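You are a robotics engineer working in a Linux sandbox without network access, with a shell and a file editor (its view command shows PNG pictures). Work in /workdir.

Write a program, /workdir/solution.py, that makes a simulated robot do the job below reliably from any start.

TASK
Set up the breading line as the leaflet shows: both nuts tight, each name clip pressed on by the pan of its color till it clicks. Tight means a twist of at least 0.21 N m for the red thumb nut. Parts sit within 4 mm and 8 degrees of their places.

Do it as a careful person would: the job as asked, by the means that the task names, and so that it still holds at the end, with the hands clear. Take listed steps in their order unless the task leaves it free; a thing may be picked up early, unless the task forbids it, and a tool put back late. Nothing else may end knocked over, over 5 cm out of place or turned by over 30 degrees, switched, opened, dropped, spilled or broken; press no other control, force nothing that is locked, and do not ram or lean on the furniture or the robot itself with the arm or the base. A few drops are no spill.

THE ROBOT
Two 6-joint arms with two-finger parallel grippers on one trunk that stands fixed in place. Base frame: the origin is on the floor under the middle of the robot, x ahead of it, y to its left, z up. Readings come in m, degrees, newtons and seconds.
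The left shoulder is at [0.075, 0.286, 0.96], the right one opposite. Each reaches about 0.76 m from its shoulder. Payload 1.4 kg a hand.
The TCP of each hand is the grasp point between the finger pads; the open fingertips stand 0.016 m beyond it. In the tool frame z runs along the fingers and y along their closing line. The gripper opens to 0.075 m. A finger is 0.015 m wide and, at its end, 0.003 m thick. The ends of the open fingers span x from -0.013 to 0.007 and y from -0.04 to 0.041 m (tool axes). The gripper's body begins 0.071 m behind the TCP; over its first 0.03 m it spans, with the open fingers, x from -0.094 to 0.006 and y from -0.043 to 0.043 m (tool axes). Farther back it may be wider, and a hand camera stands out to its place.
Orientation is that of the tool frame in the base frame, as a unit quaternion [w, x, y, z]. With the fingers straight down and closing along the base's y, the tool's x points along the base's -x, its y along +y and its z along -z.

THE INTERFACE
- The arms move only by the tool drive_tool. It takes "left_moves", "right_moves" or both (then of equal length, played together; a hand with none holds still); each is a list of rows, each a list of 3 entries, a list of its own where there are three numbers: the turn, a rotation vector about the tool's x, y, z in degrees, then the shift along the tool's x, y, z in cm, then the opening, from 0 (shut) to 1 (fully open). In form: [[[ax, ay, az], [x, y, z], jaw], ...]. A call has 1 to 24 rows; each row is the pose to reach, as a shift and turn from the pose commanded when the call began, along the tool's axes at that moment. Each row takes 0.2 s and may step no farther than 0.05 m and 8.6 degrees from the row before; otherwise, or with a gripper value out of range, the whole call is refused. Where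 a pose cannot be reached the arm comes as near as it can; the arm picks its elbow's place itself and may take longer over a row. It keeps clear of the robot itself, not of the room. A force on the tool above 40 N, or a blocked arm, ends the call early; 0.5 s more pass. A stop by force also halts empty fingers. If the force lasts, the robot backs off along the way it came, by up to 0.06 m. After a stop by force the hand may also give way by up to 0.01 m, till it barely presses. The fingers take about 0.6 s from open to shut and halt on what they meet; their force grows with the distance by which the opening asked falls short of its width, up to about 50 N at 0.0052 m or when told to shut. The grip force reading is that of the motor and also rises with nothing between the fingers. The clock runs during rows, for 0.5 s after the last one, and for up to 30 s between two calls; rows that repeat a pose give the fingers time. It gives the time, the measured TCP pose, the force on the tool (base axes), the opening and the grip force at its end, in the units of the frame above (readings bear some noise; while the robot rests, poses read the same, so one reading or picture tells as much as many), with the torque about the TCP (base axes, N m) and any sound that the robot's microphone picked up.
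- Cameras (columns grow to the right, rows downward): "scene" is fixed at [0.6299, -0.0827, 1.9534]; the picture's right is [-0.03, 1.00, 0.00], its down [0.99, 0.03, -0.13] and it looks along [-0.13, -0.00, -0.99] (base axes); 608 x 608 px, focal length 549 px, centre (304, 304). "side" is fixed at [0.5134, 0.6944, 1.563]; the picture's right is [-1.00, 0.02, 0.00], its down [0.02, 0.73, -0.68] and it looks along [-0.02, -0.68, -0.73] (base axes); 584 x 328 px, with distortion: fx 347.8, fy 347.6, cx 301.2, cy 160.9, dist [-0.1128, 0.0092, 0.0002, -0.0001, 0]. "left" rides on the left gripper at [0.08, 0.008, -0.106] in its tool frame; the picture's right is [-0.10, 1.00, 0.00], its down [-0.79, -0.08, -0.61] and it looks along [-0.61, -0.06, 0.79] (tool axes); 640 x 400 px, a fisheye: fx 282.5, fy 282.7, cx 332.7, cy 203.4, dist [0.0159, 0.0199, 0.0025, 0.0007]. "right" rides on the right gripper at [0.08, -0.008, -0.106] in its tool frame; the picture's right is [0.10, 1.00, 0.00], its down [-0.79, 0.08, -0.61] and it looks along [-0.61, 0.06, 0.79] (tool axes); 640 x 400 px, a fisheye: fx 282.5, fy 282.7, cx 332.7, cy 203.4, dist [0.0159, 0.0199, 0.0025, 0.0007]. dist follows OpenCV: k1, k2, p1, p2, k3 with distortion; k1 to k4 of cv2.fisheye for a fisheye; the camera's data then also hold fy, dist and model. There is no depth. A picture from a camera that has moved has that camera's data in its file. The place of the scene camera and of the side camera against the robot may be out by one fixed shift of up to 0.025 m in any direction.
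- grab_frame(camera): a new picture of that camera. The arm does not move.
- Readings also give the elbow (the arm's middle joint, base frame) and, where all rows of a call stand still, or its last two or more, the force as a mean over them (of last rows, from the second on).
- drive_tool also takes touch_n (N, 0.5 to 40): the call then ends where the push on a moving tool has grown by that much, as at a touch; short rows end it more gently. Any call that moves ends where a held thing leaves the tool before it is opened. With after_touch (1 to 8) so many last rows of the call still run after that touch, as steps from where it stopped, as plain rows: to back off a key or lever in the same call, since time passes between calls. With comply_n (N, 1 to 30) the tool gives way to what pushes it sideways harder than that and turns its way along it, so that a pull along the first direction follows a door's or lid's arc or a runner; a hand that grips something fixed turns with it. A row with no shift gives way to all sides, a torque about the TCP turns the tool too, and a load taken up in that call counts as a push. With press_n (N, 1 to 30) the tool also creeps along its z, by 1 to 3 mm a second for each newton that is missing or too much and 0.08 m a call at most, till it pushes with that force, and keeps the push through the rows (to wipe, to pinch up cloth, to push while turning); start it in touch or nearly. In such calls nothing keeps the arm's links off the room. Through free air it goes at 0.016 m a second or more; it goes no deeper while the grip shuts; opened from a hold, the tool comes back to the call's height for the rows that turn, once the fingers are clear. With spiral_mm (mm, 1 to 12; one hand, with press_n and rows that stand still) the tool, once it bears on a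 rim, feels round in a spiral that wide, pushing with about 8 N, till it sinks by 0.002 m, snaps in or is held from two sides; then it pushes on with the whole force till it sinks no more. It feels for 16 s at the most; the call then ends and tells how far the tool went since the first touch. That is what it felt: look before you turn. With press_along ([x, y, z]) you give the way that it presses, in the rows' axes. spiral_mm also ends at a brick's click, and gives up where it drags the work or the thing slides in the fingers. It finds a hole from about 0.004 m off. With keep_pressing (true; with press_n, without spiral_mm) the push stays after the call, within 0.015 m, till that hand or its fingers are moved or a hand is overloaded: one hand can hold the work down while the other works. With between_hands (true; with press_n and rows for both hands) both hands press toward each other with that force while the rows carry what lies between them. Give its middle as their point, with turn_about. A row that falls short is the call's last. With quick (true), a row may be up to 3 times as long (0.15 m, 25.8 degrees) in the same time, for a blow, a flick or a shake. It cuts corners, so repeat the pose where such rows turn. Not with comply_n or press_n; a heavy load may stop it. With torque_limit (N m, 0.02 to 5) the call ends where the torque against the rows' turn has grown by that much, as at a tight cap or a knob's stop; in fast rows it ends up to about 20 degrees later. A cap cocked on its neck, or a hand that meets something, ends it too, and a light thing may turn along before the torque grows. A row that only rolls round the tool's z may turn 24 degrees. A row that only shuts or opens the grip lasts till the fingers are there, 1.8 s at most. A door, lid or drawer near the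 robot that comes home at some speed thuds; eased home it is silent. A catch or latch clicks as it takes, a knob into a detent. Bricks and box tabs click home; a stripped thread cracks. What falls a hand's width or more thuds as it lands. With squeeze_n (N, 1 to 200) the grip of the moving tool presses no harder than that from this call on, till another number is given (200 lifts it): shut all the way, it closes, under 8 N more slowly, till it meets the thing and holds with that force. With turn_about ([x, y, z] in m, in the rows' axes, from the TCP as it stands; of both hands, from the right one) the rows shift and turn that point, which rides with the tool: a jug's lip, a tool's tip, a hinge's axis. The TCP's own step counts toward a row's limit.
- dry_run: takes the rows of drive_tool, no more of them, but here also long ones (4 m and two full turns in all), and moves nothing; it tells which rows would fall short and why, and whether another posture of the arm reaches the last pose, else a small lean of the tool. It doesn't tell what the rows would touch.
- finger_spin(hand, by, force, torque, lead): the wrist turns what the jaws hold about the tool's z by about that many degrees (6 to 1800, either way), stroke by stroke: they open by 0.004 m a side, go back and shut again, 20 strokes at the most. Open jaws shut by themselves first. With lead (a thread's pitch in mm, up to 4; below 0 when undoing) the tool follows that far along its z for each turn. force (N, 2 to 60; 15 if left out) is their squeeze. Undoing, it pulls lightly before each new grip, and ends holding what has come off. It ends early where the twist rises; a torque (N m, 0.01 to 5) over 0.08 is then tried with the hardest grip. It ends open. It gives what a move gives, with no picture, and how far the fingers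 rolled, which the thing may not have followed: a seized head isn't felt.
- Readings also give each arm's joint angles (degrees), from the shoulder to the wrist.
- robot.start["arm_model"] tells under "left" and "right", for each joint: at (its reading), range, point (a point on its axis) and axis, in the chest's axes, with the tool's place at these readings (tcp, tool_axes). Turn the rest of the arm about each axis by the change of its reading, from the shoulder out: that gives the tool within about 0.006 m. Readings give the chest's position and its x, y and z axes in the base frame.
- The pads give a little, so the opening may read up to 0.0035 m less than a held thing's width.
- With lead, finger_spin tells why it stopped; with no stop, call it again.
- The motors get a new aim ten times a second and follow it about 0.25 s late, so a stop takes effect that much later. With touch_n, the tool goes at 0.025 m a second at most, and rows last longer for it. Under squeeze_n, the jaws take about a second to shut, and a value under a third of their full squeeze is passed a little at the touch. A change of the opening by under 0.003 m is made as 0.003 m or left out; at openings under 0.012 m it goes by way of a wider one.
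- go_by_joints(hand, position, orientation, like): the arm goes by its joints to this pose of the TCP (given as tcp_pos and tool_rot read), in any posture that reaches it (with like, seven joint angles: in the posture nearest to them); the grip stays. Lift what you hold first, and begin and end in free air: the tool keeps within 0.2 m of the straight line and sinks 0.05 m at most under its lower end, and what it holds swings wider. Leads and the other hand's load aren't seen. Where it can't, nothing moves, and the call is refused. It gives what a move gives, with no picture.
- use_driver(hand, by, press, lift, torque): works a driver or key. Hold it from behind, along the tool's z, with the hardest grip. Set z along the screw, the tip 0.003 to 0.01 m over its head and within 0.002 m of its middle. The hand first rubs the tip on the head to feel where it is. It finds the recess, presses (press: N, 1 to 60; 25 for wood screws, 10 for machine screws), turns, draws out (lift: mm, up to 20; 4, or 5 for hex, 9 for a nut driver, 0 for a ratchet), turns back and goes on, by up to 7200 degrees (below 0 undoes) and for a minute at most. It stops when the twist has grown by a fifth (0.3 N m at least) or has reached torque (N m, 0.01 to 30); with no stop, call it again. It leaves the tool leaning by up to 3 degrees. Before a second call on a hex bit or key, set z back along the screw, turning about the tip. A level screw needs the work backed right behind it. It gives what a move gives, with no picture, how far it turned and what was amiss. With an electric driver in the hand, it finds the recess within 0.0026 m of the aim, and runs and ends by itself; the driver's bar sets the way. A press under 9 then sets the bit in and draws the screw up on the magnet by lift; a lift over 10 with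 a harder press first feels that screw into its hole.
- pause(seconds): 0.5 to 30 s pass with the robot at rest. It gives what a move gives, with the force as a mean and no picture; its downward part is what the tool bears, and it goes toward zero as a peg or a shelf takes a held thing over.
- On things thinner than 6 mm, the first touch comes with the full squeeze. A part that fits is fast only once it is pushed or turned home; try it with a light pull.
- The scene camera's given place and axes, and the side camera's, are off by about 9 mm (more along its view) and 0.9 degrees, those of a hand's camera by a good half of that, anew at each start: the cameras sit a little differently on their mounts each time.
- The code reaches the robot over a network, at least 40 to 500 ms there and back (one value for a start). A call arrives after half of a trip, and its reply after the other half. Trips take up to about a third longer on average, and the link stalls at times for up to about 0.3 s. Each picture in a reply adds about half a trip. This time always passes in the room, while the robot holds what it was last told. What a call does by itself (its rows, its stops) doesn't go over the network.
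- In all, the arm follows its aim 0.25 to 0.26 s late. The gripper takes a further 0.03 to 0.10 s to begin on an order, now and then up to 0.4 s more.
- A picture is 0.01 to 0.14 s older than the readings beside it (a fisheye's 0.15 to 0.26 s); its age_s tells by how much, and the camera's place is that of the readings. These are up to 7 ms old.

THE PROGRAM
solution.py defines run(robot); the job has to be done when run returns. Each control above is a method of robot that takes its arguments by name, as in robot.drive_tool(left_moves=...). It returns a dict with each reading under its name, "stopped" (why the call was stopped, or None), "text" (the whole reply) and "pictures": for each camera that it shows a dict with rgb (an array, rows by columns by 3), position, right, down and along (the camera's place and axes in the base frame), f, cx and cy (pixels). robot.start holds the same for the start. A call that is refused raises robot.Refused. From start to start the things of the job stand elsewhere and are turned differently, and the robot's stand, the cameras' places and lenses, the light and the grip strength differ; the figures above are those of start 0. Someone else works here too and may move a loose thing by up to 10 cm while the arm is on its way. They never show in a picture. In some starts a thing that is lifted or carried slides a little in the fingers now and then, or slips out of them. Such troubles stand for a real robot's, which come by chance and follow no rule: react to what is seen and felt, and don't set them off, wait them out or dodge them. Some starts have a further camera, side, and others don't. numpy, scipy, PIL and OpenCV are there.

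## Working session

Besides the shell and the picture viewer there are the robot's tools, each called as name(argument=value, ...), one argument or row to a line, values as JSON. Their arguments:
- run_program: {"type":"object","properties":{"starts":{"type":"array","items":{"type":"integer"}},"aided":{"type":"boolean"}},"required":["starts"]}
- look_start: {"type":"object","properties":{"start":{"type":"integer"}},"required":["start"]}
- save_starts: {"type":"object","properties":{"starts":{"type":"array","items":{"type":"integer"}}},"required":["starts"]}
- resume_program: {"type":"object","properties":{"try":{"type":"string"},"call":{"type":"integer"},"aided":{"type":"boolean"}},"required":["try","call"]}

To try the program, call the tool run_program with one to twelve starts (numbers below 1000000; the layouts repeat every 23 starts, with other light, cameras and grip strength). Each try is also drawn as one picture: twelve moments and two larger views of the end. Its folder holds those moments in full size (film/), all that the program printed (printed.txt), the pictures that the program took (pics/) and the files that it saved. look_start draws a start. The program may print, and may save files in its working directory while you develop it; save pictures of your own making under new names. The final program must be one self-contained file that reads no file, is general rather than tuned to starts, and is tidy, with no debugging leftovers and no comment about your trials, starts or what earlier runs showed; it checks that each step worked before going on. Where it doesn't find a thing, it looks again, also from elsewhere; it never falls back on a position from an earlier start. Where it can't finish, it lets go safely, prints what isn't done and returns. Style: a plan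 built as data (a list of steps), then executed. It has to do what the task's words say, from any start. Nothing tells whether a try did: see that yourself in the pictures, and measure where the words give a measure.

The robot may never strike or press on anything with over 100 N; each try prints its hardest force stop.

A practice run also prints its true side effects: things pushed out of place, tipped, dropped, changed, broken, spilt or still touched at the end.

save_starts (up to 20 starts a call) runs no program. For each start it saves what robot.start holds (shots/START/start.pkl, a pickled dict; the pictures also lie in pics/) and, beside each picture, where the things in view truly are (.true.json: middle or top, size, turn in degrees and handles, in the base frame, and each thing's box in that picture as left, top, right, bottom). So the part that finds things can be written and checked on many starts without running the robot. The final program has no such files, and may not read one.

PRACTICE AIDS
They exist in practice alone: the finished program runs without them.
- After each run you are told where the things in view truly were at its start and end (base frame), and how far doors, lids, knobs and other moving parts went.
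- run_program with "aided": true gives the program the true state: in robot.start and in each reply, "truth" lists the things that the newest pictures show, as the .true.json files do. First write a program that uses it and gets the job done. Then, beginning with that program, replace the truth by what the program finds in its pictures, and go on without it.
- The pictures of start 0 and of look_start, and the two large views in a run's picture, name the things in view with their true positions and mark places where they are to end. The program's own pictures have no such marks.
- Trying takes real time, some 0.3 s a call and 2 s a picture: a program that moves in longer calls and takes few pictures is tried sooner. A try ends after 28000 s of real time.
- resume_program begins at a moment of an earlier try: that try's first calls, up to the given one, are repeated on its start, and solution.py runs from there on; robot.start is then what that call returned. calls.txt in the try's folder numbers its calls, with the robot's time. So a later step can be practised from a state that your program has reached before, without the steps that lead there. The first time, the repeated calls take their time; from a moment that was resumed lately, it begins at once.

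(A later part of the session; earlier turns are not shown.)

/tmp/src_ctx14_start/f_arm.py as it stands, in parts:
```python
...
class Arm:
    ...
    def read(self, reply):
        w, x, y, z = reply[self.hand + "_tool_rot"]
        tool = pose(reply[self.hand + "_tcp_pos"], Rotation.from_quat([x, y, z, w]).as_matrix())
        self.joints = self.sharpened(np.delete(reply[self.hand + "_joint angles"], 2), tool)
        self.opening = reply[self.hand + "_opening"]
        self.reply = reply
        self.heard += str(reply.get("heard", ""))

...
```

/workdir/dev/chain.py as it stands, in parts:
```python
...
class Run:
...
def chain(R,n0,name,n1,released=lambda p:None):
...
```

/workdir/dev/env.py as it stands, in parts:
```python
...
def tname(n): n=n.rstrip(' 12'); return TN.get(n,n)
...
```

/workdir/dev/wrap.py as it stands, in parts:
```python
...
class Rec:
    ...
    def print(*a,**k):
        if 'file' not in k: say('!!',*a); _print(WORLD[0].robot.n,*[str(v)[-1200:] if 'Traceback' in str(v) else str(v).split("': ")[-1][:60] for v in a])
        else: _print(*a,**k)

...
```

```bash
cd /workdir && cat src/m_plan.py; cat dev/wrap.py dev/full.py dev/tr.sh dev/fv.py dev/chain.py
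```

```text
# ---------------------------------------------------------------- the plan

class Seat:
    """Where one of some alike parts belongs, in mm from the frame's foot.
    entry: how far over its place the part meets its seat. releases: how far over it the part may be let go.
    play: how far aside it still goes in. doubt: how well pictures show it there, along the frame's axes.
    leans: by how many degrees it may be tipped as it goes on.
    thread: how far over its place it comes to rest before it is screwed down."""

    def __init__(self, names, place, entry, releases, play=3, doubt=(3, 3, 10), leans=(0,), room=RELEASE_ROOM, thread=0):
        self.names, self.pose, self.entry, self.thread = names, pose(np.multiply(place, MM)), entry * MM, thread * MM
        self.kind, self.room = next(kind for name, kind, _ in PARTS if name in names), room
        self.play, self.doubt, self.snug = play * MM, np.multiply(doubt, MM), play < 3
        self.drifts = self.kind in (SIFTER, DRAINER, BRIDGE)
        self.settling = spread(2, 2, 1.5, 2.5) if self.snug or self.kind is CUP else spread(2, 0.1, 0.2, 2.5)
        self.tolerance = spread(*((0.9, 1.5) if self.snug else (1.5, 2.5)), 2, 0.6 if self.kind is GUARD else 1.5)
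        ways = [(raised(self.pose, height * MM) @ pose(rotation=rot_x(lean)), (lean / 7) ** 2 + (height - releases[0]) / 5)
                for height in releases for lean in leans]
        self.goals, self.prices = map(np.array, zip(*ways))
        self.steepness = (np.maximum(self.kind.pitches - 28 - max(leans) / 2.5, 0) / 6) ** 2


def wake(world):
    """Has each arm learn where its camera and its hand truly are, and finds the parts."""
    for arm in world.arms:
        side = SIDE[arm.hand]
        arm.resync()
        arm.swing(arm.joints_for(hand_pose((0.45, 0.32 * side, 1.12), -5 * side, 72))[0])
        arm.mount, _ = arm.find_mount()
        arm.swing(PARKED)
    world.survey()
    for arm in world.arms:
        side = SIDE[arm.hand]
        for x, y, z, heading, pitch in ((0.38, 0.3, 0.99, 0, 0), (0.42, 0.1, 0.96, -80, 10)):
            arm.swing(arm.joints_for(hand_pose((x, y * side, z), heading * side, pitch))[0])
            world.look(arm, world.frame)
        arm.swing(PARKED)
    return True


def look_down_on(world, point, height, target):
    """Takes the handier camera to a height over a point, and looks for a part."""
    views = np.array([hand_pose(point + (ahead, 0, height), heading, pitch) for pitch in (0, 10, 20, 35)
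                      for ahead in (-0.05, -0.08, -0.02, -0.12) for heading in (0, -20, 20)])
    costs = np.array([reach_cost(arm, views) for arm in world.arms]) + np.arange(len(views)) / 4
    way = best_way(world, costs[..., None])
    park(world, [arm for arm in world.arms if arm is not way.arm])
    way.arm.jaw = FULL_OPENING
    travel(world, way.arm, views[way.grasp])
    return world.look(way.arm, target)


def check_guard(world):
    """Looks at the guard from close above, to tell which way it faces and where along its length it lies."""
    guard = world.parts["guard"]
    fit = look_down_on(world, guard.pose[:3, 3], 0.17, guard)
    fit.blank_others(guard)
    starts = [at @ pose(EX * shift * MM) for at in (guard.pose, GUARD.turned_round(guard.pose)) for shift in range(-60, 61, 15)]
    guard.adopt(max((guard.refitted(fit, start) for start in starts), key=lambda trial: trial.matched))
    guard.confirm(in_view=True)
    return True


def hunt(world, part):
    """Looks for a lost part from ever more sides, till a new picture bears out the pose that was found for it."""
    scene = world.scene_fit()
    clues = [Clues(scene, part)]
    likely = Chart(scene.view, scene.camera).candidates(part.kind, part.colour, world.things(part))
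    places = [(part.lost_at[:3, 3], width) for width in (0.02, 0.035, 0.06) * 4] + [(at[:3, 3], 0.015) for at, _ in likely]
    part.lay(part.pose, world.frame)
    for aside in (0, 0.08, -0.08, 0.04, -0.04):
        fit = look_down_on(world, np.r_[part.pose[:2, 3] + (0, aside), TABLE], 0.22, world.frame)
        clues.append(Clues(fit, part))
        trial = part.refitted(fit, part.pose)
        if part.askew or trial.seen <= IN_VIEW or trial.agreement < WELL_SEEN:
            part.lay(likeliest_pose(world.terrain(part), part, clues, places), world.frame)
            if trial.seen <= IN_VIEW or trial.agreement < 0.5 or not part.kind.alike(part.pose, trial.pose):
                continue
        part.lay(trial.pose, world.frame)
        part.lost_at = None
        return
    raise Trouble(f"the {part.name} is nowhere to be seen")


def check_faint(world):
    """Looks from close by for the parts that the scene camera hardly showed."""
    for part in world.loose():
        if part.mark < 0.5:
            part.lost_at = part.pose
            hunt(world, part)
    return True


def put_back(world, arm):
    """Stands the part in hand at its refuge, or else on a free spot nearby."""
    part = arm.load
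    spots, _, costs = free_spots(world, part, None)
    costs += np.minimum(reach_cost(arm, spots[:, None] @ part.kind.turns @ inverse(part.in_hand)).min(1), 100)
    best = costs.argsort()[:30]
    set_down(world, arm, np.vstack([[part.refuge], spots[best]]), np.r_[0, costs[best]])


def withdraw(world):
    """Puts down what is held and takes the hands away. What has left the fingers counts as lost."""
    for arm in world.arms:
        if arm.load and arm.opening > 0.001:
            try:
                put_back(world, arm)
            except Trouble as trouble:
                print(trouble)
        arm.bias, arm.band = DROOP, FRICTION
        if part := arm.load:
            arm.load = part.holder = part.carrier = None
            part.pose = part.lost_at = arm.tool @ part.in_hand
        if np.abs(arm.joints - PARKED).max() > 10:
            arm.relax()
            if arm.opening > 0.001:
                arm.grip(max(arm.jaw, arm.opening + 0.008))
            rise(world, arm, 0.02)
    park(world, world.arms)


def recover(world):
    """Takes the hands away, finds everything anew, and stands up what has fallen anywhere but into its seat."""
    withdraw(world)
    lost = [part for part in world.parts.values() if part.askew or part.lost_at is not None]
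    for part in lost:
        part.lost_at = part.pose if part.lost_at is None else part.lost_at
        part.pose, part.carrier = flat_pose(*part.pose[:2, 3], yaw_of(part.pose)), None
    world.survey_again()
    for part in lost:
        hunt(world, part)
        for seat in SEATS:
            if part.name in seat.names and not seat.snug and sits(world, part, seat):
                part.seat, part.carrier, part.askew = seat, "frame", False
        if part.askew and not set_aside(world, part):
            raise Trouble(f"the {part.name} lies where it cannot be taken")
        park(world, world.arms)


def move(world, part, way, seat=None):
    """Takes a part to its seat, or to the way's spot. A grasp that has gone wrong is less liked from then on."""
    part.refuge = way.spot if part.askew else part.pose
    try:
        pick(world, part, way)
        if way.spot is None:
            insert(world, way.arm, seat)
        else:
            set_down(world, way.arm, way.spot[None], np.zeros(1))
            part.moves += 1
    except Trouble:
        part.mishaps[way.arm.hand] += part.kind.kinship(way.grasp)
        raise


def set_aside(world, part, tow=None):
    """Stands a part on a free spot, out of the way of a tow if there is one. Tells whether it could."""
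    frame = tow.frames[-1] if tow else world.frame.pose
    seats = [seat_costs(world, seat, frame) for seat in SEATS if part.name in seat.names]
    way = way_by_spot(world, part, pick_costs(world, part), np.min(seats, 0), tow)
    if np.isfinite(way.cost):
        move(world, part, way)
    return np.isfinite(way.cost)


def bring_frame(world):
    """Takes one step toward having the frame within easy reach. Tells whether it is there."""
    fixed = []
    while tow := choose_tow(world, fixed):
        if not tow.blockers:
            tow_frame(world, tow)
            return False
        stuck = next((part for part in tow.blockers if not set_aside(world, part, tow)), None)
        if not stuck:
            return False
        fixed.append(stuck)
    return True


def sits(world, part, seat, within=0.004):
    miss = misfit(world, part, seat)
    miss[2] -= 0 if part.tight else np.clip(miss[2], 0, seat.thread)
    return not part.missing and length(miss[:2]) < within and abs(miss[2]) < 0.004 and length(miss[3:]) < 6 * DEG


def make_room(world, part, gain):
    """Sets aside a neighbour without which a part is easier to take by some gain. Tells whether it did."""
    def trouble(without):
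        return -np.log(np.exp(-pick_costs(world, part, world.terrain(without))).sum() + 1e-20)

    before, part.hemmed = trouble(None), True
    gains = {other: before - trouble(other) - other.moves for other in world.loose()
             if other is not part and length(other.pose[:2, 3] - part.pose[:2, 3]) < 0.22}
    return any(set_aside(world, other) for other in sorted(gains, key=gains.get)[::-1] if gains[other] > gain)


def fit_parts(world, seats):
    """Takes one step toward having a part on each of the seats. Tells whether they all have one."""
    empty = [seat for seat in seats if not any(part.seat is seat for part in world.parts.values())]
    if any(seat.kind is GUARD for seat in empty):
        check_guard(world)
    options = [(way_to_seat(world, world.parts[name], seat), world.parts[name], seat)
               for seat in empty for name in seat.names if not world.parts[name].seat]
    if not options:
        return True
    way, part, seat = min(options, key=lambda option: option[0].cost + hindrance(world, option[2], empty))
    if way.cost > 3 * HANDLING_COST and make_room(world, part, 2 * HANDLING_COST * np.isfinite(way.cost)):
        return False
    if not np.isfinite(way.cost):
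        part.lost_at = part.pose
        raise Trouble(f"the {part.name} cannot be reached")
    move(world, part, way, seat)
    if part.seat and (not sits(world, part, seat, 0.009 if seat.drifts else 0.004) or part.kind is CLIP and not clicked(way.arm)):
        part.seat = None
        raise Trouble(f"the {part.name} does not sit right")
    if part.seat and seat.drifts and not sits(world, part, seat, min(2.6 + 0.3 * part.touch_ups, 4) * MM):
        part.seat, part.touch_ups = None, part.touch_ups + 1
        part.mishaps[way.arm.hand] += part.kind.kinship(way.grasp) / 3
    return False


def tighten_nuts(world):
    """Takes one step toward having both nuts tight. Tells whether they are."""
    slack = [part for part in world.seated() if part.kind is NUT and not part.tight]
    if slack:
        screw_down(world, slack[0])
    return not slack


def inspect(world):
    """Looks over the line from above, and takes the hands away. A part that has left its seat is fitted anew."""
    doubtful = [part for part in world.seated() if part.kind not in (GUARD, NUT)]
    for x in (-0.09, 0.13, 0.02):
        if doubtful:
            look_down_on(world, apply(world.frame.pose, (x, 0, 0)), 0.17, world.frame)
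            doubtful = [part for part in doubtful if part.seen < IN_VIEW or not sits(world, part, part.seat)]
    for part in doubtful:
        part.seat = part.seat if part.seen < IN_VIEW else None
    park(world, world.arms)
    return all(part.seat for part in doubtful)


NUTS, BRIDGES = ("nut 1", "nut 2"), ("bridge 1", "bridge 2")
PREPARATION = [
    ("find the parts", wake),
    ("look again for faint parts", check_faint),
    ("see which way the splash guard faces", check_guard),
    ("bring the frame within reach", bring_frame),
]
PLAN = PREPARATION + [
    ("set the splash guard on its studs", fit_parts,
     [Seat(["guard"], (0, STUD_Y, DECK), 18, [8], 2, (4, 1.5, 4), range(-24, 25, 4), 0.018)]),
    ("set the thumb nuts on the studs", fit_parts,
     [Seat(NUTS, (x, STUD_Y, 64), 12, [6], 1.3, (1, 1, 0.7), thread=7) for x in (-STUD_X, STUD_X)]),
    ("tighten the thumb nuts", tighten_nuts),
    ("hang the pans in the frame", fit_parts,
     [Seat([name], (x, 0, 11), 47, [11, 17, 23]) for name, x in zip(("white pan", "yellow pan", "orange pan"), WINDOWS)]),
    ("lay the grids in their pans", fit_parts,
     [Seat([name], (x, 0, 15), 45, [1, 8, 15, 22]) for name, x in zip(("sifting grid", "draining grid"), WINDOWS)]),
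    ("set the drip bridges over the joints", fit_parts,
     [Seat(BRIDGES, (x, 0, 50), 10, [1]) for x in (-52.5, 52.5)]),
    ("press the name clips on", fit_parts,
     [Seat([name], (x, RIB_Y, DECK), 5.5, [1], 1.3, (1.2, 1.2, 1))
      for name, x in zip(("starch clip", "egg clip", "crumbs clip"), WINDOWS)]),
    ("stand the fork cup in its hole", fit_parts, [Seat(["cup"], (*CUP_HOLE, FLOOR), 53, [2, 12, 22])]),
    ("check the whole line", inspect),
]
SEATS = tuple(seat for _, _, *lists in PLAN for seats in lists for seat in seats)


def carry_out(world, number):
    """Repeats a step of the plan till it reports its end, and recovers from troubles on the way.
    An earlier step of the assembly that has come undone goes first."""
    troubles = 0
    for _ in range(40):
        try:
            if troubles > 7:
                withdraw(world)
                break
            if world.troubled:
                recover(world)
            world.troubled = False
            if all(step(world, *arguments) for _, step, *arguments in PLAN[min(number, len(PREPARATION)):number + 1]):
                return True
        except (Trouble, world.robot.Refused) as trouble:
            print(f"Trouble in '{PLAN[number][0]}': {trouble}")
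            troubles, world.troubled = troubles + 1, True
    return False


def run(robot):
    world = World(robot)
    for number in range(len(PLAN)):
        if not carry_out(world, number):
            print("Not done:", "; ".join(title for title, *_ in PLAN[number:]))
            return
    print("The breading line is set up.")


def wrap(d,p=360): return (d+p/2)%p-p/2
import pickle as _pk, time as _t, base64 as _b, zlib as _z, traceback as _tb, os as _os, sys as _sys
class Rec:
    def __init__(s,robot): s.r=robot; s.start=robot.start; s.Refused=robot.Refused; s.log=[]; s.n=globals().get('CALL0',0); s.truth=None; s.time=0
    def __getattr__(s,n):
        f=getattr(s.r,n)
        def g(**k):
            d=f(**k); s.n+=1
            if d.get('truth'): s.truth=d['truth']
            if n!='grab_frame':
                if d.get('stopped'): say('!! STOP',s.n,d['stopped'][:90])
                snd=[l for l in d['text'].split('\n') if 'sound' in l.lower() or 'heard' in l.lower()]
                if snd: say('!! SND',s.n,snd)
            s.log.append(_z.compress(_pk.dumps((n,k,dict(d,pictures={c:dict(p,rgb=cv2.imencode('.jpg',p['rgb'],[1,96,cv2.IMWRITE_JPEG_SAMPLING_FACTOR,cv2.IMWRITE_JPEG_SAMPLING_FACTOR_444])[1]) for c,p in d['pictures'].items()}) if n=='grab_frame' else {a:b for a,b in d.items() if a!='pictures'})),1)); s.time=d.get('time_s',getattr(s,'time',0)); return d
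        return g
    def note(s,*a): s.log.append(_z.compress(_pk.dumps(('note',a,None))))
    def save(s):
        _pk.dump((s.start,[_pk.loads(_z.decompress(l)) for l in s.log]),open('log.pkl','wb'))
np.set_printoptions(suppress=True,precision=1,linewidth=200)
def g6(v): return np.r_[v[:3]/MM,v[3:]/DEG]
def ori(yaw=0,pitch=0): return rot_z(yaw)@rot_y(-pitch)@FINGERS_DOWN
def _draw(fit,sc=2):
    im=cv2.resize((255*(fit.view.rgb/255.)**.8).astype('u1'),None,fx=sc,fy=sc,interpolation=cv2.INTER_CUBIC)
    if len(fit.owner)>=10:
        for p,m in zip(fit.linearise(fit.state)[0],fit.match):
            cv2.circle(im,tuple(int(v) for v in ((p+.5)*sc-.5)*8),5,(0,255,0) if m>0.3 else (255,0,255),-1,cv2.LINE_AA,3)
    return im[::-1,::-1,::-1].copy() if fit.view.fisheye else im[...,::-1]
def _state(world):
    return dict(parts={n:{k:(v.hand if k=='holder' and v else SEATS.index(v) if k=='seat' and v else v) for k,v in vars(p).items() if k not in('shape','kind')} for n,p in world.parts.items()},
        arms={a.hand:{k:(v.name if k=='load' and v else v) for k,v in vars(a).items() if k not in('robot','reply')} for a in world.arms},
        world={k:v for k,v in vars(world).items() if k not in('robot','parts','frame','arms')})
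def _restore(world,st):
    arms={a.hand:a for a in world.arms}; vars(world).update(st['world'])
    if 'table' in st: world.table=np.array([[.3,-.5],[.8,.5]])
    for n,d in st['parts'].items():
        p=world.parts[n]; vars(p).update(d); p.holder=arms.get(p.holder); p.seat=None if p.seat is None else SEATS[p.seat]
        if p.cov.shape==(6,6): p.cov=block_diag(p.cov,np.zeros((3,3)))
    for h,d in st['arms'].items():
        a=arms[h]; vars(a).update(d); a.load=world.parts.get(a.load)
        if globals().get('RESET'): a.band=FRICTION
STATES={}; LOOKS=[]; VERBOSE=False; FOCUS=[None]
def mark(world,name):
    STATES[name]=(world.robot.n,_pk.dumps(_state(world))); print('MARK',name,world.robot.n,flush=True)
_look=World.look
def _look2(self,arm,*a,**k):
    before=_pk.dumps(_state(self)); fit=_look(self,arm,*a,**k); n=self.robot.n
    LOOKS.append((n,arm.hand,before,_pk.dumps(_state(self))))
    _os.makedirs('fit',exist_ok=True); cv2.imwrite(f'fit/{n:04d}.jpg',_draw(fit),[1,75])
    if True:
        f=arm.load or FOCUS[0]
        say('             look',n,g6(gap(fit.camera,fit.starts[0])),'frame %.2f/%d'%(self.frame.agreement,self.frame.seen),f and '%s %.2f/%d'%(f.name,f.agreement,f.seen))
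    return fit
World.look=_look2
def guarded(robot,body):
    robot=Rec(robot)
    if 'RESUME' in globals():
        pic=dict(rgb=np.zeros((8,8,3),'u1'),right=EX,down=EY,along=EZ,position=EX,f=1,cx=0,cy=0); robot.start=dict(robot.start,pictures=dict(left=pic,right=pic))
        for h in SIDE:
            for k,v in(('_tool_rot',[1,0,0,0]),('_tcp_pos',[.3,0,1]),('_opening',0)): robot.start.setdefault(h+k,v)
    world=WORLD[0]=World(robot)
    if 'RESUME' in globals(): _restore(world,_pk.loads(_z.decompress(_b.b64decode(RESUME))))
    try: body(world)
    except Exception: print(_tb.format_exc()[-1200:])
    robot.save(); _pk.dump((STATES,LOOKS),open('states.pkl','wb'))
_follow=Arm.follow
def _follow2(self,path,*a,**k):
    q,b,w=self.joints,self.bias,self.band
    try: _follow(self,path,*a,**k)
    finally: self.robot.note('follow',self.hand,self.robot.n,q,np.array(path)[-1],self.joints,b,w,k.get('free',True))
Arm.follow=_follow2
LOGF=open('trace.txt','w') if 'open' in dir(__builtins__) or True else None
def say(*a): print(*a,file=LOGF,flush=True)
_TN={'frame':'breading frame','white pan':'white breading pan','yellow pan':'yellow breading pan','orange pan':'orange breading pan','guard':'splash guard','bridge':'drip bridge','nut':'red thumb nut','egg clip':'egg name clip','crumbs clip':'crumbs name clip','starch clip':'starch name clip','cup':'fork cup'}
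def true_rel(world,part):
    T=world.robot.truth; T=T['things'] if isinstance(T,dict) else T
    if not T: return ''
    n=part.name.rstrip(' 12'); c=[o for o in T if o['name']==_TN.get(n,n)]; f=[o for o in T if o['name']=='breading frame']
    if not c or not f: return 'unseen'
    o=min(c,key=lambda o:length(np.array(o['centre'][:2])-part.pose[:2,3])); f=f[0]
    F=flat_pose(*f['centre'][:2],f['yaw'])@pose((-0.0275,-0.0015,0))
    if part is world.frame: return 'TRUE %.3f %.3f %.0f'%(*F[:2,3],f['yaw'])
    p=apply(inverse(F),o['centre'])/MM; return 'TRUE(%.0f %.0f z%.0f yaw%.0f tilt%.0f)'%(p[0],p[1],(o['foot_top_z'][0]-TABLE)/MM,wrap(o['yaw']-f['yaw']),o['tilt'])
def clock(world):
    return '%4d %4.0fs'%(world.robot.n,world.robot.time)
WORLD=[None]
def _trace(name,before=None,after=None):
    f=globals()[name]
    def g(*a,**k):
        w=WORLD[0]
        if before: say(clock(w),name,before(*a))
        r=f(*a,**k)
        try:
            if after: say(clock(w),' ',name,'->',after(r,*a))
        except Exception as e: say('trace error',name,e)
        return r
    globals()[name]=g
def _rel(w,p): 
    at=inverse(w.frame.pose)@p.pose; return '%s (%.1f %.1f z%.1f yaw%.1f tilt%.1f) %.2f/%d %s'%(p.name,*at[:3,3]/MM,yaw_of(at),tilt_of(at),p.agreement,p.seen,true_rel(w,p))
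def _gn(kind,g): return 'p%d h%d'%(PITCHES[g%14],g//28)
def _mv(w,p,way,seat=None):
    FOCUS[0]=p; mark(w,'m%d'%w.robot.n,True)
    return '%s %s %s t%d cost %.1f %s'%(p.name,way.arm.hand,_gn(p.kind,way.grasp),TWISTS[way.twist],way.cost,'seat' if way.spot is None else 'spot %.2f %.2f %.2f'%tuple(way.spot[:3,3]))
def _tw(w,t):
    FOCUS[0]=w.frame; mark(w,'m%d'%w.robot.n,True)
    return '%s %s from %.3f %.3f %.0f to %.3f %.3f %.0f'%(t.arm.hand,_gn(FRAME,t.grasp),*w.frame.pose[:2,3],yaw_of(w.frame.pose),*t.frames[-1][:2,3],yaw_of(t.frames[-1]))
def mark(world,name,quiet=False):
    STATES[name]=(world.robot.n,_pk.dumps(_state(world)))
if 'move' in globals():
    _trace('move',_mv); _trace('tow_frame',_tw,lambda r,w,t:'%.3f %.3f %.1f %.2f %s'%(*w.frame.pose[:2,3],yaw_of(w.frame.pose),w.frame.agreement,true_rel(w,w.frame)))
    _trace('pick',None,lambda r,w,p,way:'open %.1f off %s %.2f/%d'%(way.arm.opening/MM,g6(gap(inverse(p.in_hand),p.kind.grasps[way.grasp])),p.agreement,p.seen))
    _trace('close_in',None,lambda r,w,a,*k:_rel(w,a.load)); _trace('held_fast',None,lambda r,w,a,s:'%s %s'%(r,_rel(w,a.load))); _trace('check_guard',None,lambda r,w:_rel(w,w.parts['guard'])); _trace('look_down_on',None,lambda r,w,*k:' '.join('%s:%.2f/%d:%.0f,%.0f,%.0f'%(p.name[:2],p.agreement,p.seen,length(misfit(w,p,p.seat)[:2])/MM,misfit(w,p,p.seat)[2]/MM,length(misfit(w,p,p.seat)[3:])/DEG) for p in w.seated())); _trace('let_go',lambda w,a,*k:_rel(w,a.load),lambda r,w,*k:_rel(w,FOCUS[0]))
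    _trace('screw_down',lambda w,n:(FOCUS.__setitem__(0,n),mark(w,'m%d'%w.robot.n),n.name)[2],lambda r,w,n:_rel(w,n)); _trace('recover',lambda w:'',lambda r,w:' '.join('%.2f'%p.mark for p in w.loose()))
    _trace('press_home',None,lambda r,a:'%s %s'%(r,a.reply[a.hand+'_ft_force'])); _trace('next_offset',None,lambda r,w,a,s,m:'%s after %s %s'%(r/MM,np.array(m[-1])/MM,true_rel(w,a.load)))
    _print=print
    def print(*a,**k):
        if 'file' not in k: say('!!',*a); _print(WORLD[0].robot.n,*[str(v)[-1200:] if 'Traceback' in str(v) else str(v).split("': ")[-1][:60] for v in a])
        else: _print(*a,**k)

_bear=Arm.bear
def _bear2(self,path,force=(0,0,0),pace=GENTLE,**k):
    _bear(self,path,force,pace,**k)
    if pace is STEADY: say(clock(WORLD[0]),'stroke',self.hand,'T',self.reply[self.hand+'_torque'][2],'o%.1f'%(self.opening/MM),true_rel(WORLD[0],FOCUS[0]))
Arm.bear=_bear2
def _mid(w,p): return '%s (%.0f %.0f z%.0f yaw%.0f tilt%.0f)'%(p.name,*(apply(inverse(w.frame.pose)@p.pose,p.shape.bounds.mean(0))/MM),wrap(yaw_of(p.pose)-yaw_of(w.frame.pose)),tilt_of(p.pose))
def _tmid(world,part):
    T=world.robot.truth or []; n=part.name.rstrip(' 12'); c=[o for o in T if o['name']==_TN.get(n,n)]; f=[o for o in T if o['name']=='breading frame']
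    if not c or not f: return 'unseen'
    o=min(c,key=lambda o:length(np.array(o['centre'][:2])-part.pose[:2,3])); f=f[0]; F=flat_pose(*f['centre'][:2],f['yaw'])@pose((-0.0275,-0.0015,0))
    return 'TRUE(%.0f %.0f z%.0f yaw%.0f tilt%.0f)'%(*(apply(inverse(F),o['centre'])/MM),wrap(o['yaw']-f['yaw']),o['tilt'])
if 'hunt' in globals():
    _trace('hunt',lambda w,p:(FOCUS.__setitem__(0,p),mark(w,'h%d'%w.robot.n),p.name)[2],lambda r,w,p:_mid(w,p)+' '+_tmid(w,p))
    _lay=Part.lay
    def _lay2(self,at,f): _lay(self,at,f); say(clock(WORLD[0]),'   lay',_mid(WORLD[0],self))
    Part.lay=_lay2
def body(world):
    first=0 if "RESUME" not in globals() else 4 if world.seated() else 3
    for k in range(len(PLAN))[first:globals().get('LAST',99)]:
        if not carry_out(world,k): print('NOT DONE',PLAN[k][0]); break
    say(clock(world),'end')
def run(robot): guarded(robot,body)
#!/bin/bash
# tr.sh run_start from to [looks]
f=$(ls -d /workdir/runs/${1%_*}_start${1#*_})/trace.txt
awk -v a=${2:-0} -v b=${3:-99999} -v l=$4 '{ if ($1=="look") n=$2; else if ($1!="!!") n=$1; if (n+0>=a && n+0<=b && (l!="" || $1!="look")) print }' $f | sed -E 's/ +/ /g; s/\[ /[/g; s/ \]/]/g' | cut -c1-150
# fv.py ncols scale [crop x0,y0,x1,y1|-] run:n run:n ...
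import sys,glob,cv2,numpy as np
nc,sc,crop=int(sys.argv[1]),float(sys.argv[2]),sys.argv[3]; ims=[]
for a in sys.argv[4:]:
    if ':' in a: run,a=a.split(':'); r,s=run.split('_') if '_' in run else (run,'')
    d=glob.glob(f'/workdir/runs/{r}_start{s or "*"}')[0]; a=max(n for n in (int(f[-8:-4]) for f in glob.glob(d+'/fit/*.jpg')) if n<=int(a)); im=cv2.imread(f'{d}/fit/{a:04d}.jpg')
    if crop!='-': x0,y0,x1,y1=map(int,crop.split(',')); im=im[y0:y1,x0:x1]
    im=cv2.resize(im,None,fx=sc,fy=sc,interpolation=cv2.INTER_AREA); cv2.putText(im,f'{s}:{a}',(4,16),0,.55,(0,255,255),2); ims.append(im)
while len(ims)%nc: ims.append(ims[0]*0)
cv2.imwrite('/workdir/v/a.png',np.vstack([np.hstack(ims[i:i+nc]) for i in range(0,len(ims),nc)]))
exec(open('/workdir/dev/offline.py').read())
import ev,re
class Run:
    def __init__(s,t):
        s.t=t; d=rundir(t); s.S,L=pickle.load(open(d+'/states.pkl','rb')); s.L={l[0]:l for l in L}; s.trace=open(d+'/trace.txt').read().split('\n')
        st,log=pickle.load(open(d+'/log.pkl','rb')); log=[l for l in log if l[0]!='note']; n0=len(open(d+'/calls.txt').read().strip().split('\n'))-len(log)
        s.log={n0+1+k:l for k,l in enumerate(log)}
    def picture(s,n):
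        p=dict(list(s.log[n][2]['pictures'].values())[0]); p['rgb']=cv2.imdecode(p['rgb'],1); return p
    def truth(s,n):
        last={}
        for k in range(max(min(s.log),n-60),n+1):
            by={}
            for o in (s.log[k][2].get('truth') or []): by.setdefault(o['name'],[]).append(o)
            last.update({a:b for a,b in by.items() if len(b)>=len(last.get(a,[])) or k==n})
        return sum(last.values(),[])
    def true_rel(s,n,name,near):
        T=s.truth(n); org,yaw=ev.errors(T,True); F=flat_pose(*org,yaw)
        return min((inverse(F)@true_pose(o) for o in T if o['name']==tname(name)),key=lambda a:length(a[:3,3]-near))
    def moves(s,pat):
        cur=None
        for l in s.trace:
            m=re.match(r' *(\d+) +\d+s move (.*) (left|right) (p\S+ h\d+ t\S+) cost \S+ (\w+)',l)
            if m: cur=(int(m[1]),m[2],m[4]) if re.search(pat,m[2]) and m[5]=='seat' and m[4].endswith('t0') else None; ci=None
            elif cur and 'close_in ->' in l: ci=ci or int(l.split()[0])
            elif cur and '!!' in l: cur=None
            elif cur and 'let_go ->' in l: yield cur+(ci,int(l.split()[0])); cur=None
W0=[None]
def world_at(R,n,after=False):
    W=World(Fake(ST0)); _restore(W,pickle.loads(R.L[n][3 if after else 2])); return W
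ST0=load(0)
def chain(R,n0,name,n1,released=lambda p:None):
    mine=prev=None; out={}
    for n in sorted(k for k in R.L if n0<k<=n1):
        W=world_at(R,n); p=W.parts[name]; arm=[a for a in W.arms if a.hand==R.L[n][1]][0]; target=None
        if mine is None:
            f=Part(name,p.kind,p.colour); p.cov,p.stretch=f.cov,f.stretch; p.doubt(SURVEYED); target=p
        elif p.holder and not mine.holder:
            T=prev@inverse(p.in_hand); g=min(p.kind.grasps,key=lambda g:np.abs(g-inverse(p.in_hand)).sum()); off=gap(inverse(mine.pose@g)@T,np.eye(4))
            p.in_hand=inverse(g@nudge(np.eye(4),off*(1,0,1,0,1,0))); p.pose=arm.tool@p.in_hand; p.cov,p.stretch=mine.cov,mine.stretch; p.loosen(.6,2); target=p
        elif mine.holder and not p.holder:
            p.cov,p.stretch=mine.cov,mine.stretch; p.pose[2,3]=(W.frame.pose@p.seat.pose)[2,3]+p.seat.thread; p.doubt(spread(2,2,1.5,2.5)); released(p); target=p
        else: p.pose,p.cov,p.stretch,p.in_hand=mine.pose,mine.cov,mine.stretch,mine.in_hand
        W.robot.next={'pictures':{arm.hand:R.picture(n)}}; fit=W.look(arm,target); mine=p; prev=pickle.loads(R.L[n][3])['parts'][name]['pose']
        at=inverse(W.frame.pose)@p.pose; out[n]=((at[:3,3]-R.true_rel(n,name,at[:3,3])[:3,3])/MM,p.agreement,fit)
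    return out
RUNS=['042_start%d'%s for s in(117,120,121,124,126,127,128,131,134)]
def report(pat,runs=RUNS,verbose=True,**k):
    A=[]
    for t in runs:
        R=Run(t)
        for n0,name,g,ci,n1 in R.moves(pat):
            o=chain(R,n0,name,n1,**k); ks=sorted(o); e=[o[ci][0],o[ks[-2]][0],o[n1][0]]; A.append(e)
            if verbose: print(t[-3:],n0,name[:4],g,*['(%4.1f %4.1f %4.1f)'%tuple(v) for v in e],'%.2f %.2f'%(o[ci][1],o[n1][1]),flush=True)
    print('med',np.median(np.array(A)[...,2],0).round(1),'rms',*np.sqrt((np.array(A)**2).mean(0)).round(1),'top',*np.sort(length(np.array(A)[...,:2]),0)[-3:].T.round(1),flush=True)
if __name__=='__main__': report(sys.argv[1])
```

```bash
cd /workdir && dev/tr.sh 050_321 900 1080 l; sed -n 985,1001p runs/050_start321/calls.txt | cut -c1-220
```

```text
 look 902 [1.1 2.5 0.1 0.2 -0. 0.1] frame 0.65/344 orange pan 0.73/195
 look 905 [-0.3 0.7 -0.8 0.2 -0. 0.] frame 0.65/353 orange pan 0.72/199
 look 908 [-0.3 0.4 -0.6 0.2 -0.1 -0.1] frame 0.63/348 orange pan 0.71/199
 908 2373s let_go orange pan (106.0 -0.1 z22.1 yaw-0.4 tilt0.2) 0.71/199 TRUE(104 -2 z21 yaw179 tilt0)
 look 912 [-0.8 0.1 -0.8 0.1 -0.1 -0.2] frame 0.67/339 orange pan 0.83/249
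 912 2378s let_go -> orange pan (106.3 1.2 z11.1 yaw0.0 tilt0.2) 0.83/249 TRUE(106 -1 z11 yaw-180 tilt0)
 912 2378s move yellow pan left p59 h13 t15 cost 15.5 spot 0.58 0.44 0.74
 look 915 [-0.6 -2. -1.4 -0.4 0. -0.1] frame 0.00/0 yellow pan 0.63/287
 look 918 [-0.2 -2.1 0.5 -0.3 0.2 0.] frame 0.00/0 yellow pan 0.59/300
 look 920 [-2.2 -1. 0.5 -0.3 -0.1 0.1] frame 0.00/0 yellow pan 0.49/145
 look 930 [-1.9 -1.8 -2.3 -0.8 0.6 0.1] frame 0.00/0 yellow pan 0.56/107
 930 2422s pick -> open 8.4 off [0. -0.2 -1.3 -5.2 2. 0.6] 0.56/107
 look 932 [-0.3 1.9 -1.5 -0.6 -0.3 -0.2] frame 0.57/80 yellow pan 0.62/102
 look 934 [-0.2 1.7 -0.5 -0.5 -0.3 -0.] frame 0.59/79 yellow pan 0.61/114
 look 936 [0.4 0.3 0.3 -0.3 -0.2 -0.2] frame 0.61/79 yellow pan 0.62/110
 936 2434s close_in -> yellow pan (-462.3 114.5 z7.7 yaw-119.6 tilt1.1) 0.62/110 TRUE(-458 117 z6 yaw-119 tilt1)
 937 2436s let_go yellow pan (-462.3 114.5 z7.7 yaw-119.6 tilt1.1) 0.62/110 TRUE(-458 118 z0 yaw-119 tilt2)
 look 941 [1. -0.8 -1.4 -0.5 -0.2 -0.] frame 0.63/116 yellow pan 0.69/259
 941 2441s let_go -> yellow pan (-467.8 104.3 z-0.2 yaw-122.6 tilt0.7) 0.69/259 TRUE(-459 118 z0 yaw-119 tilt0)
 941 2441s move yellow pan left p20 h13 t0 cost 1.6 seat
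 look 943 [3.4 -0.2 3.1 0. -0.3 -0.2] frame 0.66/251 yellow pan 0.70/321
 look 945 [2.1 -0.5 2.4 0. -0.2 -0.1] frame 0.68/203 yellow pan 0.73/364
 look 947 [1.2 -0.6 1.7 -0. -0.3 -0.1] frame 0.69/192 yellow pan 0.71/326
 look 951 [0.9 -0.3 1.8 0.1 -0.1 -0.1] frame 0.67/196 yellow pan 0.78/317
 951 2462s pick -> open 8.4 off [0.1 1.1 1. -5. 0.4 -0.1] 0.78/317
 look 954 [1.3 -1.7 -0.2 0.6 -0.6 -0.1] frame 0.69/160 yellow pan 0.72/314
 look 956 [1.2 -0.5 0.3 0.6 -0.4 -0.1] frame 0.70/161 yellow pan 0.73/314
 look 961 [1.1 0.5 0.6 0.7 -0.3 -0.1] frame 0.75/162 yellow pan 0.70/313
 look 964 [1.2 1.3 0.4 0.5 -0.3 0.1] frame 0.72/163 yellow pan 0.73/313
 964 2488s close_in -> yellow pan (0.6 1.7 z61.7 yaw179.9 tilt0.3) 0.73/313 TRUE(-1 2 z60 yaw-180 tilt1)
 look 967 [1.2 2. 1.1 0.4 -0. 0.2] frame 0.59/138 yellow pan 0.73/275
 look 969 [0.5 1.1 0.3 0.4 -0.1 0.2] frame 0.58/134 yellow pan 0.73/274
 969 2496s let_go yellow pan (0.5 0.1 z23.0 yaw-179.4 tilt0.7) 0.73/274 TRUE(-2 -1 z22 yaw-180 tilt0)
 look 973 [-0. 0.8 0.6 0.4 -0.1 0.1] frame 0.74/124 yellow pan 0.82/311
 973 2501s let_go -> yellow pan (1.3 0.5 z11.0 yaw-179.7 tilt0.3) 0.82/311 TRUE(-1 -1 z11 yaw-180 tilt0)
 973 2501s move sifting grid right p28 h2 t0 cost 2.1 seat
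 look 978 [-2. 2.9 -1.8 0.2 0.3 0.1] frame 0.56/42 sifting grid 0.74/624
 look 988 [-1.4 2.4 0.2 0.2 0.1 0.] frame 0.66/28 sifting grid 0.55/627
!! STOP 998 stopped in row 9 (right hand): the force on the tool passed its limit at 75 N (the reading
!! Trouble in 'lay the grids in their pans': the right arm was stopped: stopped in row 9 (right hand): the force on the tool passed its limit at 75 N 
 999 2568s recover 
1005 2580s recover -> 0.72 0.72 0.77 0.76 0.87 0.86 0.80 0.71
1005 2580s move draining grid right p35 h2 t0 cost 5.7 seat
 look 1008 [-3.2 2.7 -0.9 -0.4 0.4 0.5] frame 0.66/33 draining grid 0.73/427
 look 1012 [-3.4 3.3 -0.6 -0.3 0.4 0.6] frame 0.50/28 draining grid 0.72/390
 look 1018 [-2.2 1.2 -0.2 -0.1 0.4 0.4] frame 0.58/21 draining grid 0.65/325
 look 1022 [-2.5 0.7 -0.4 -0.1 0.4 0.3] frame 0.41/22 draining grid 0.65/294
1022 2620s pick -> open 3.0 off [0.1 0.9 0.3 0.2 0.2 -0.] 0.65/294
 look 1025 [8. -3.8 1.4 0.6 0.1 0.1] frame 0.76/189 draining grid 0.70/294
 look 1027 [6.6 -3.1 0.7 0.5 -0. -0.1] frame 0.72/259 draining grid 0.69/295
 look 1029 [4.1 -1.5 0.6 0.5 -0. 0.] frame 0.71/290 draining grid 0.70/294
1029 2637s close_in -> draining grid (-1.1 0.9 z65.9 yaw-179.7 tilt0.9) 0.70/294 TRUE(-0 3 z65 yaw-180 tilt1)
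 look 1032 [3.1 -1.5 1.6 0.4 0.2 -0.] frame 0.59/385 draining grid 0.66/7
 look 1034 [1.3 -0.5 0.3 0.2 0.2 0.1] frame 0.60/391 draining grid 0.69/13
 look 1037 [0.5 -0.1 0.3 0.2 0.2 0.1] frame 0.60/383 draining grid 0.69/21
1037 2651s let_go draining grid (0.8 0.0 z16.9 yaw180.0 tilt0.2) 0.69/21 TRUE(1 2 z18 yaw-180 tilt0)
 look 1041 [0.5 0.8 -0.1 0.2 -0.1 0.1] frame 0.69/346 draining grid 0.70/146
1041 2656s let_go -> draining grid (0.8 -0.5 z15.0 yaw-179.8 tilt0.2) 0.70/146 TRUE(1 2 z15 yaw-180 tilt0)
1041 2656s move sifting grid right p28 h2 t0 cost 6.8 seat
 look 1044 [-3.2 3.5 -0.9 0.2 0.7 0.8] frame 0.57/27 sifting grid 0.80/742
 look 1047 [-1.9 4.5 -0.9 0. 0.5 0.7] frame 0.71/19 sifting grid 0.79/652
 look 1050 [-1.1 4.5 -0.7 -0.2 0.4 0.7] frame 0.68/10 sifting grid 0.70/476
 look 1057 [-1.7 2.6 -0.9 0.2 0.5 0.6] frame 0.66/14 sifting grid 0.72/465
1057 2690s pick -> open 3.0 off [0. 2.1 3.5 -9.4 0.2 0.] 0.72/465
 look 1060 [3.6 0.7 1.1 0.8 -0.5 0.1] frame 0.78/150 sifting grid 0.66/452
 look 1063 [4.5 -0.6 -0.3 0.6 -0.3 -0.3] frame 0.76/193 sifting grid 0.67/454
 look 1065 [2.9 0.2 -0.3 0.5 -0.3 -0.2] frame 0.77/207 sifting grid 0.67/453
1065 2708s close_in -> sifting grid (-104.9 -0.1 z64.2 yaw179.7 tilt0.4) 0.67/453 TRUE(-106 2 z64 yaw0 tilt1)
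 look 1068 [3.2 -0.2 1.3 0.5 -0.1 -0.4] frame 0.55/288 sifting grid 0.43/17
1068 2715s let_go sifting grid (-106.1 0.5 z20.0 yaw-179.9 tilt0.4) 0.43/17 TRUE(-106 3 z20 yaw0 tilt0)
 look 1072 [1.6 0.4 -0.2 0.3 -0.1 -0.2] frame 0.73/283 sifting grid 0.68/143
1072 2721s let_go -> sifting grid (-106.1 -1.7 z15.0 yaw180.0 tilt0.1) 0.68/143 TRUE(-106 2 z15 yaw0 tilt0)
1072 2721s move bridge 2 right p20 h0 t0 cost 0.3 seat
 look 1075 [3.3 2.8 -0.5 -0.4 -0.6 -0.9] frame 0.70/102 bridge 2 0.68/119
 look 1078 [2.7 2.6 -0.9 -0.3 -0.6 -0.7] frame 0.73/114 bridge 2 0.72/151
 look 1080 [1.9 2.2 0.2 -0.4 -0.2 -0.3] frame 0.68/109 bridge 2 0.67/150
985 2537.5 s drive_tool
986 2539.9 s drive_tool
987 2542.3 s drive_tool
988 2542.5 s grab_frame
989 2545.3 s drive_tool
990 2547.9 s drive_tool
991 2550.4 s drive_tool
992 2552.8 s drive_tool
993 2555.2 s drive_tool
994 2557.6 s drive_tool
995 2560.0 s drive_tool
996 2562.4 s drive_tool
997 2564.8 s drive_tool
998 2567.0 s drive_tool
999 2567.8 s go_by_joints
1000 2569.2 s drive_tool
1001 2570.4 s drive_tool
```

```bash
cd /workdir && export OMP_NUM_THREADS=1 OPENBLAS_NUM_THREADS=1 && cat > dev/t_calls.py <<'E'
exec(open('/workdir/dev/chain.py').read().split("RUNS=")[0])
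r,s=sys.argv[1].split('_'); R=Run(f'{r}_start{s}'); a,b=int(sys.argv[2]),int(sys.argv[3]); h=sys.argv[4]; name=sys.argv[5] if len(sys.argv)>5 else None
np.set_printoptions(suppress=True,precision=1,linewidth=220)
for n in range(a,b+1):
    k,args,d=R.log[n]
    if k=='grab_frame': print(n,'pic'); continue
    mv=args.get(h+'_moves'); T=[o for o in (d.get('truth') or []) if name and o['name']==tname(name)]
    print(n,k[:5],len(mv) if mv else '-','last',np.array(mv[-1][1])*10 if mv else '', 'tcp',np.array(d[h+'_tcp_pos'])*1000,'F',np.array(d[h+'_ft_force']),'q',np.delete(d[h+'_joint angles'],2),'o%.1f'%(d[h+'_opening']*1000),(d.get('stopped') or '')[:40],*['%s %.0f %.0f'%(np.array(o['centre'])*1000,o['yaw'],o['tilt']) for o in T])
E
python dev/t_calls.py 050_321 974 1000 right "sifting grid"; python dev/fv.py 2 0.6 - 050_321:978 988; python - <<'E'
exec(open('/workdir/dev/chain.py').read().split("RUNS=")[0])
R=Run('050_start321'); print(R.log[998][2]['text'][:900])
E
```

```text
974 drive - last  tcp [ 135.7 -567.8 1065.7] F [-0.3  0.3 -0.1] q [-74.7  -0.3  84.3  80.4  89.4   0.3] o36.6  [ 686. -394.  761.] -81 0
975 drive - last  tcp [ 135.7 -567.8 1065.7] F [-0.5 -0.1 -0.3] q [-74.7  -0.3  84.3  80.4  89.4   0.3] o36.6  [ 686. -394.  761.] -81 0
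976 drive 24 last [ 98.4 528.7 245.6] tcp [ 631.9 -401.8  813.3] F [-10.    2.1   0.5] q [-11.5  59.   57.3  32.8  79.7 -21.3] o15.6  [ 686. -394.  761.] -81 0
977 drive 4 last [-1.  -0.3 -8.2] tcp [ 637.2 -399.2  814.1] F [-3.8  1.  -0.9] q [-11.1  59.4  56.8  32.   79.7 -21.4] o15.6  [ 686. -394.  761.] -81 0
978 pic
979 drive 11 last [ 6.2 -7.5 12.9] tcp [ 645.  -407.8  809.8] F [ 4.1 -0.8  0.3] q [-11.6  61.6  53.9  31.9  80.3 -21.9] o15.6  [ 691. -397.  761.] -80 0
980 drive 9 last [ 4.1 -0.2  1.9] tcp [ 646.1 -407.8  809.5] F [ 2.3 -0.5  5. ] q [-11.5  61.   55.5  30.   80.5 -22. ] o15.6  [ 693. -397.  761.] -80 0
981 drive 9 last [ 2.  -0.  -0.3] tcp [ 646.2 -408.6  809.3] F [0.4 0.  2.3] q [-11.5  61.   55.4  30.1  80.7 -22.4] o15.6  [ 693. -397.  761.] -80 0
982 drive 9 last [4.7 0.7 2.1] tcp [ 646.1 -408.8  809. ] F [-4.5  1.2  1.8] q [-11.4  61.1  55.3  30.2  81.  -22.3] o15.6  [ 693. -398.  761.] -80 0
983 drive 9 last [4.2 0.9 2.1] tcp [ 646.2 -409.5  808.4] F [-1.1  0.6  3. ] q [-11.4  61.4  54.8  30.6  81.4 -22.3] o15.6  [ 693. -398.  761.] -80 0
984 drive 9 last [2.2 0.7 0.6] tcp [ 645.9 -409.1  808.3] F [ 0.9 -0.1  4.1] q [-11.3  61.   55.7  29.8  81.5 -22.3] o15.6  [ 693. -398.  761.] -80 0
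985 drive 9 last [0.8 0.2 0. ] tcp [ 645.2 -409.   808.5] F [-1.6  0.7  4.2] q [-11.2  60.6  56.6  29.   82.1 -22. ] o15.6  [ 693. -398.  761.] -80 0
986 drive 9 last [0.8 0.3 0.8] tcp [ 644.9 -409.8  808.4] F [-6.7  2.2  1.8] q [-11.6  60.6  56.5  29.2  80.9 -22. ] o15.9  [ 693. -398.  761.] -80 0
987 drive 9 last [3.7 1.  2.1] tcp [ 644.6 -409.1  808. ] F [-3.7  1.3  4.4] q [-11.5  60.7  56.4  29.3  81.1 -22.2] o15.6  [ 693. -399.  761.] -80 0
988 pic
989 drive 9 last [3.7 1.9 4.6] tcp [ 646.  -410.4  807.6] F [-1.7 -0.3  5.2] q [-11.8  61.9  53.8  31.4  80.3 -22.6] o15.6  [ 693. -399.  761.] -80 0
990 drive 9 last [3.6 1.2 1.6] tcp [ 646.3 -409.9  807.3] F [ 0.3 -0.1  5.7] q [-11.7  62.2  53.2  31.9  80.3 -22.6] o15.6  [ 693. -399.  761.] -80 0
991 drive 9 last [1.7 0.9 1.1] tcp [ 646.3 -409.1  807.2] F [-0.3 -0.9  6.6] q [-11.6  62.1  53.7  31.5  80.3 -22.6] o15.6  [ 693. -399.  761.] -80 0
992 drive 9 last [2.  0.8 1. ] tcp [ 646.5 -408.9  807.1] F [ 2.7 -0.3  7.9] q [-11.6  62.3  53.   32.   80.4 -22.6] o15.6  [ 693. -399.  761.] -80 0
993 drive 9 last [ 0.1  0.1 -1.1] tcp [ 646.1 -409.1  807.3] F [-2.3 -0.1  6.6] q [-11.6  61.9  54.   31.3  80.6 -22.5] o15.6  [ 693. -399.  761.] -80 0
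994 drive 9 last [1.3 0.1 1.2] tcp [ 646.  -409.   806.9] F [-3.   0.5  6.3] q [-11.5  61.9  54.   31.3  80.6 -22.6] o15.6  [ 693. -399.  761.] -80 0
995 drive 9 last [ 1.8  0.4 -0.3] tcp [ 646.  -409.3  807. ] F [-3.9  1.1  5.7] q [-11.5  62.   53.8  31.4  80.8 -22.5] o15.6  [ 693. -399.  761.] -80 0
996 drive 9 last [ 0.7  0.5 -0.1] tcp [ 645.9 -409.3  807. ] F [-4.2  1.6  6.1] q [-11.5  62.   53.7  31.6  80.8 -22.7] o15.9  [ 693. -399.  761.] -80 0
997 drive 9 last [-0.  -0.1 -0. ] tcp [ 646.2 -409.5  806.5] F [-3.4  1.4  6.1] q [-11.5  62.3  53.2  31.9  80.9 -22.7] o15.6  [ 693. -399.  761.] -80 0
998 drive 11 last [4.5 0.3 8.4] tcp [ 625.7 -406.4  766.2] F [-0.4 -0.7  3.1] q [-11.8  64.8  56.1  31.6  80.3 -22.3] o15.6 stopped in row 9 (right hand): the force [ 706. -384.  761.] -84 0
999 go_by - last  tcp [ 625.7 -405.9  766.3] F [-0.7 -0.2  1.3] q [-11.8  64.7  56.   31.6  80.3 -22.3] o15.9  [ 706. -384.  761.] -84 0
1000 drive 4 last [-3.4 -0.4 -2.5] tcp [ 625.8 -405.9  766.6] F [-1.3  0.4  0. ] q [-11.8  64.7  56.   31.6  80.3 -22.3] o15.6  [ 706. -384.  761.] -84 0Traceback (most recent call last):
  File "<stdin>", line 1, in <module>
  File "<string>", line 2, in <module>
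ModuleNotFoundError: No module named 'ev'
```

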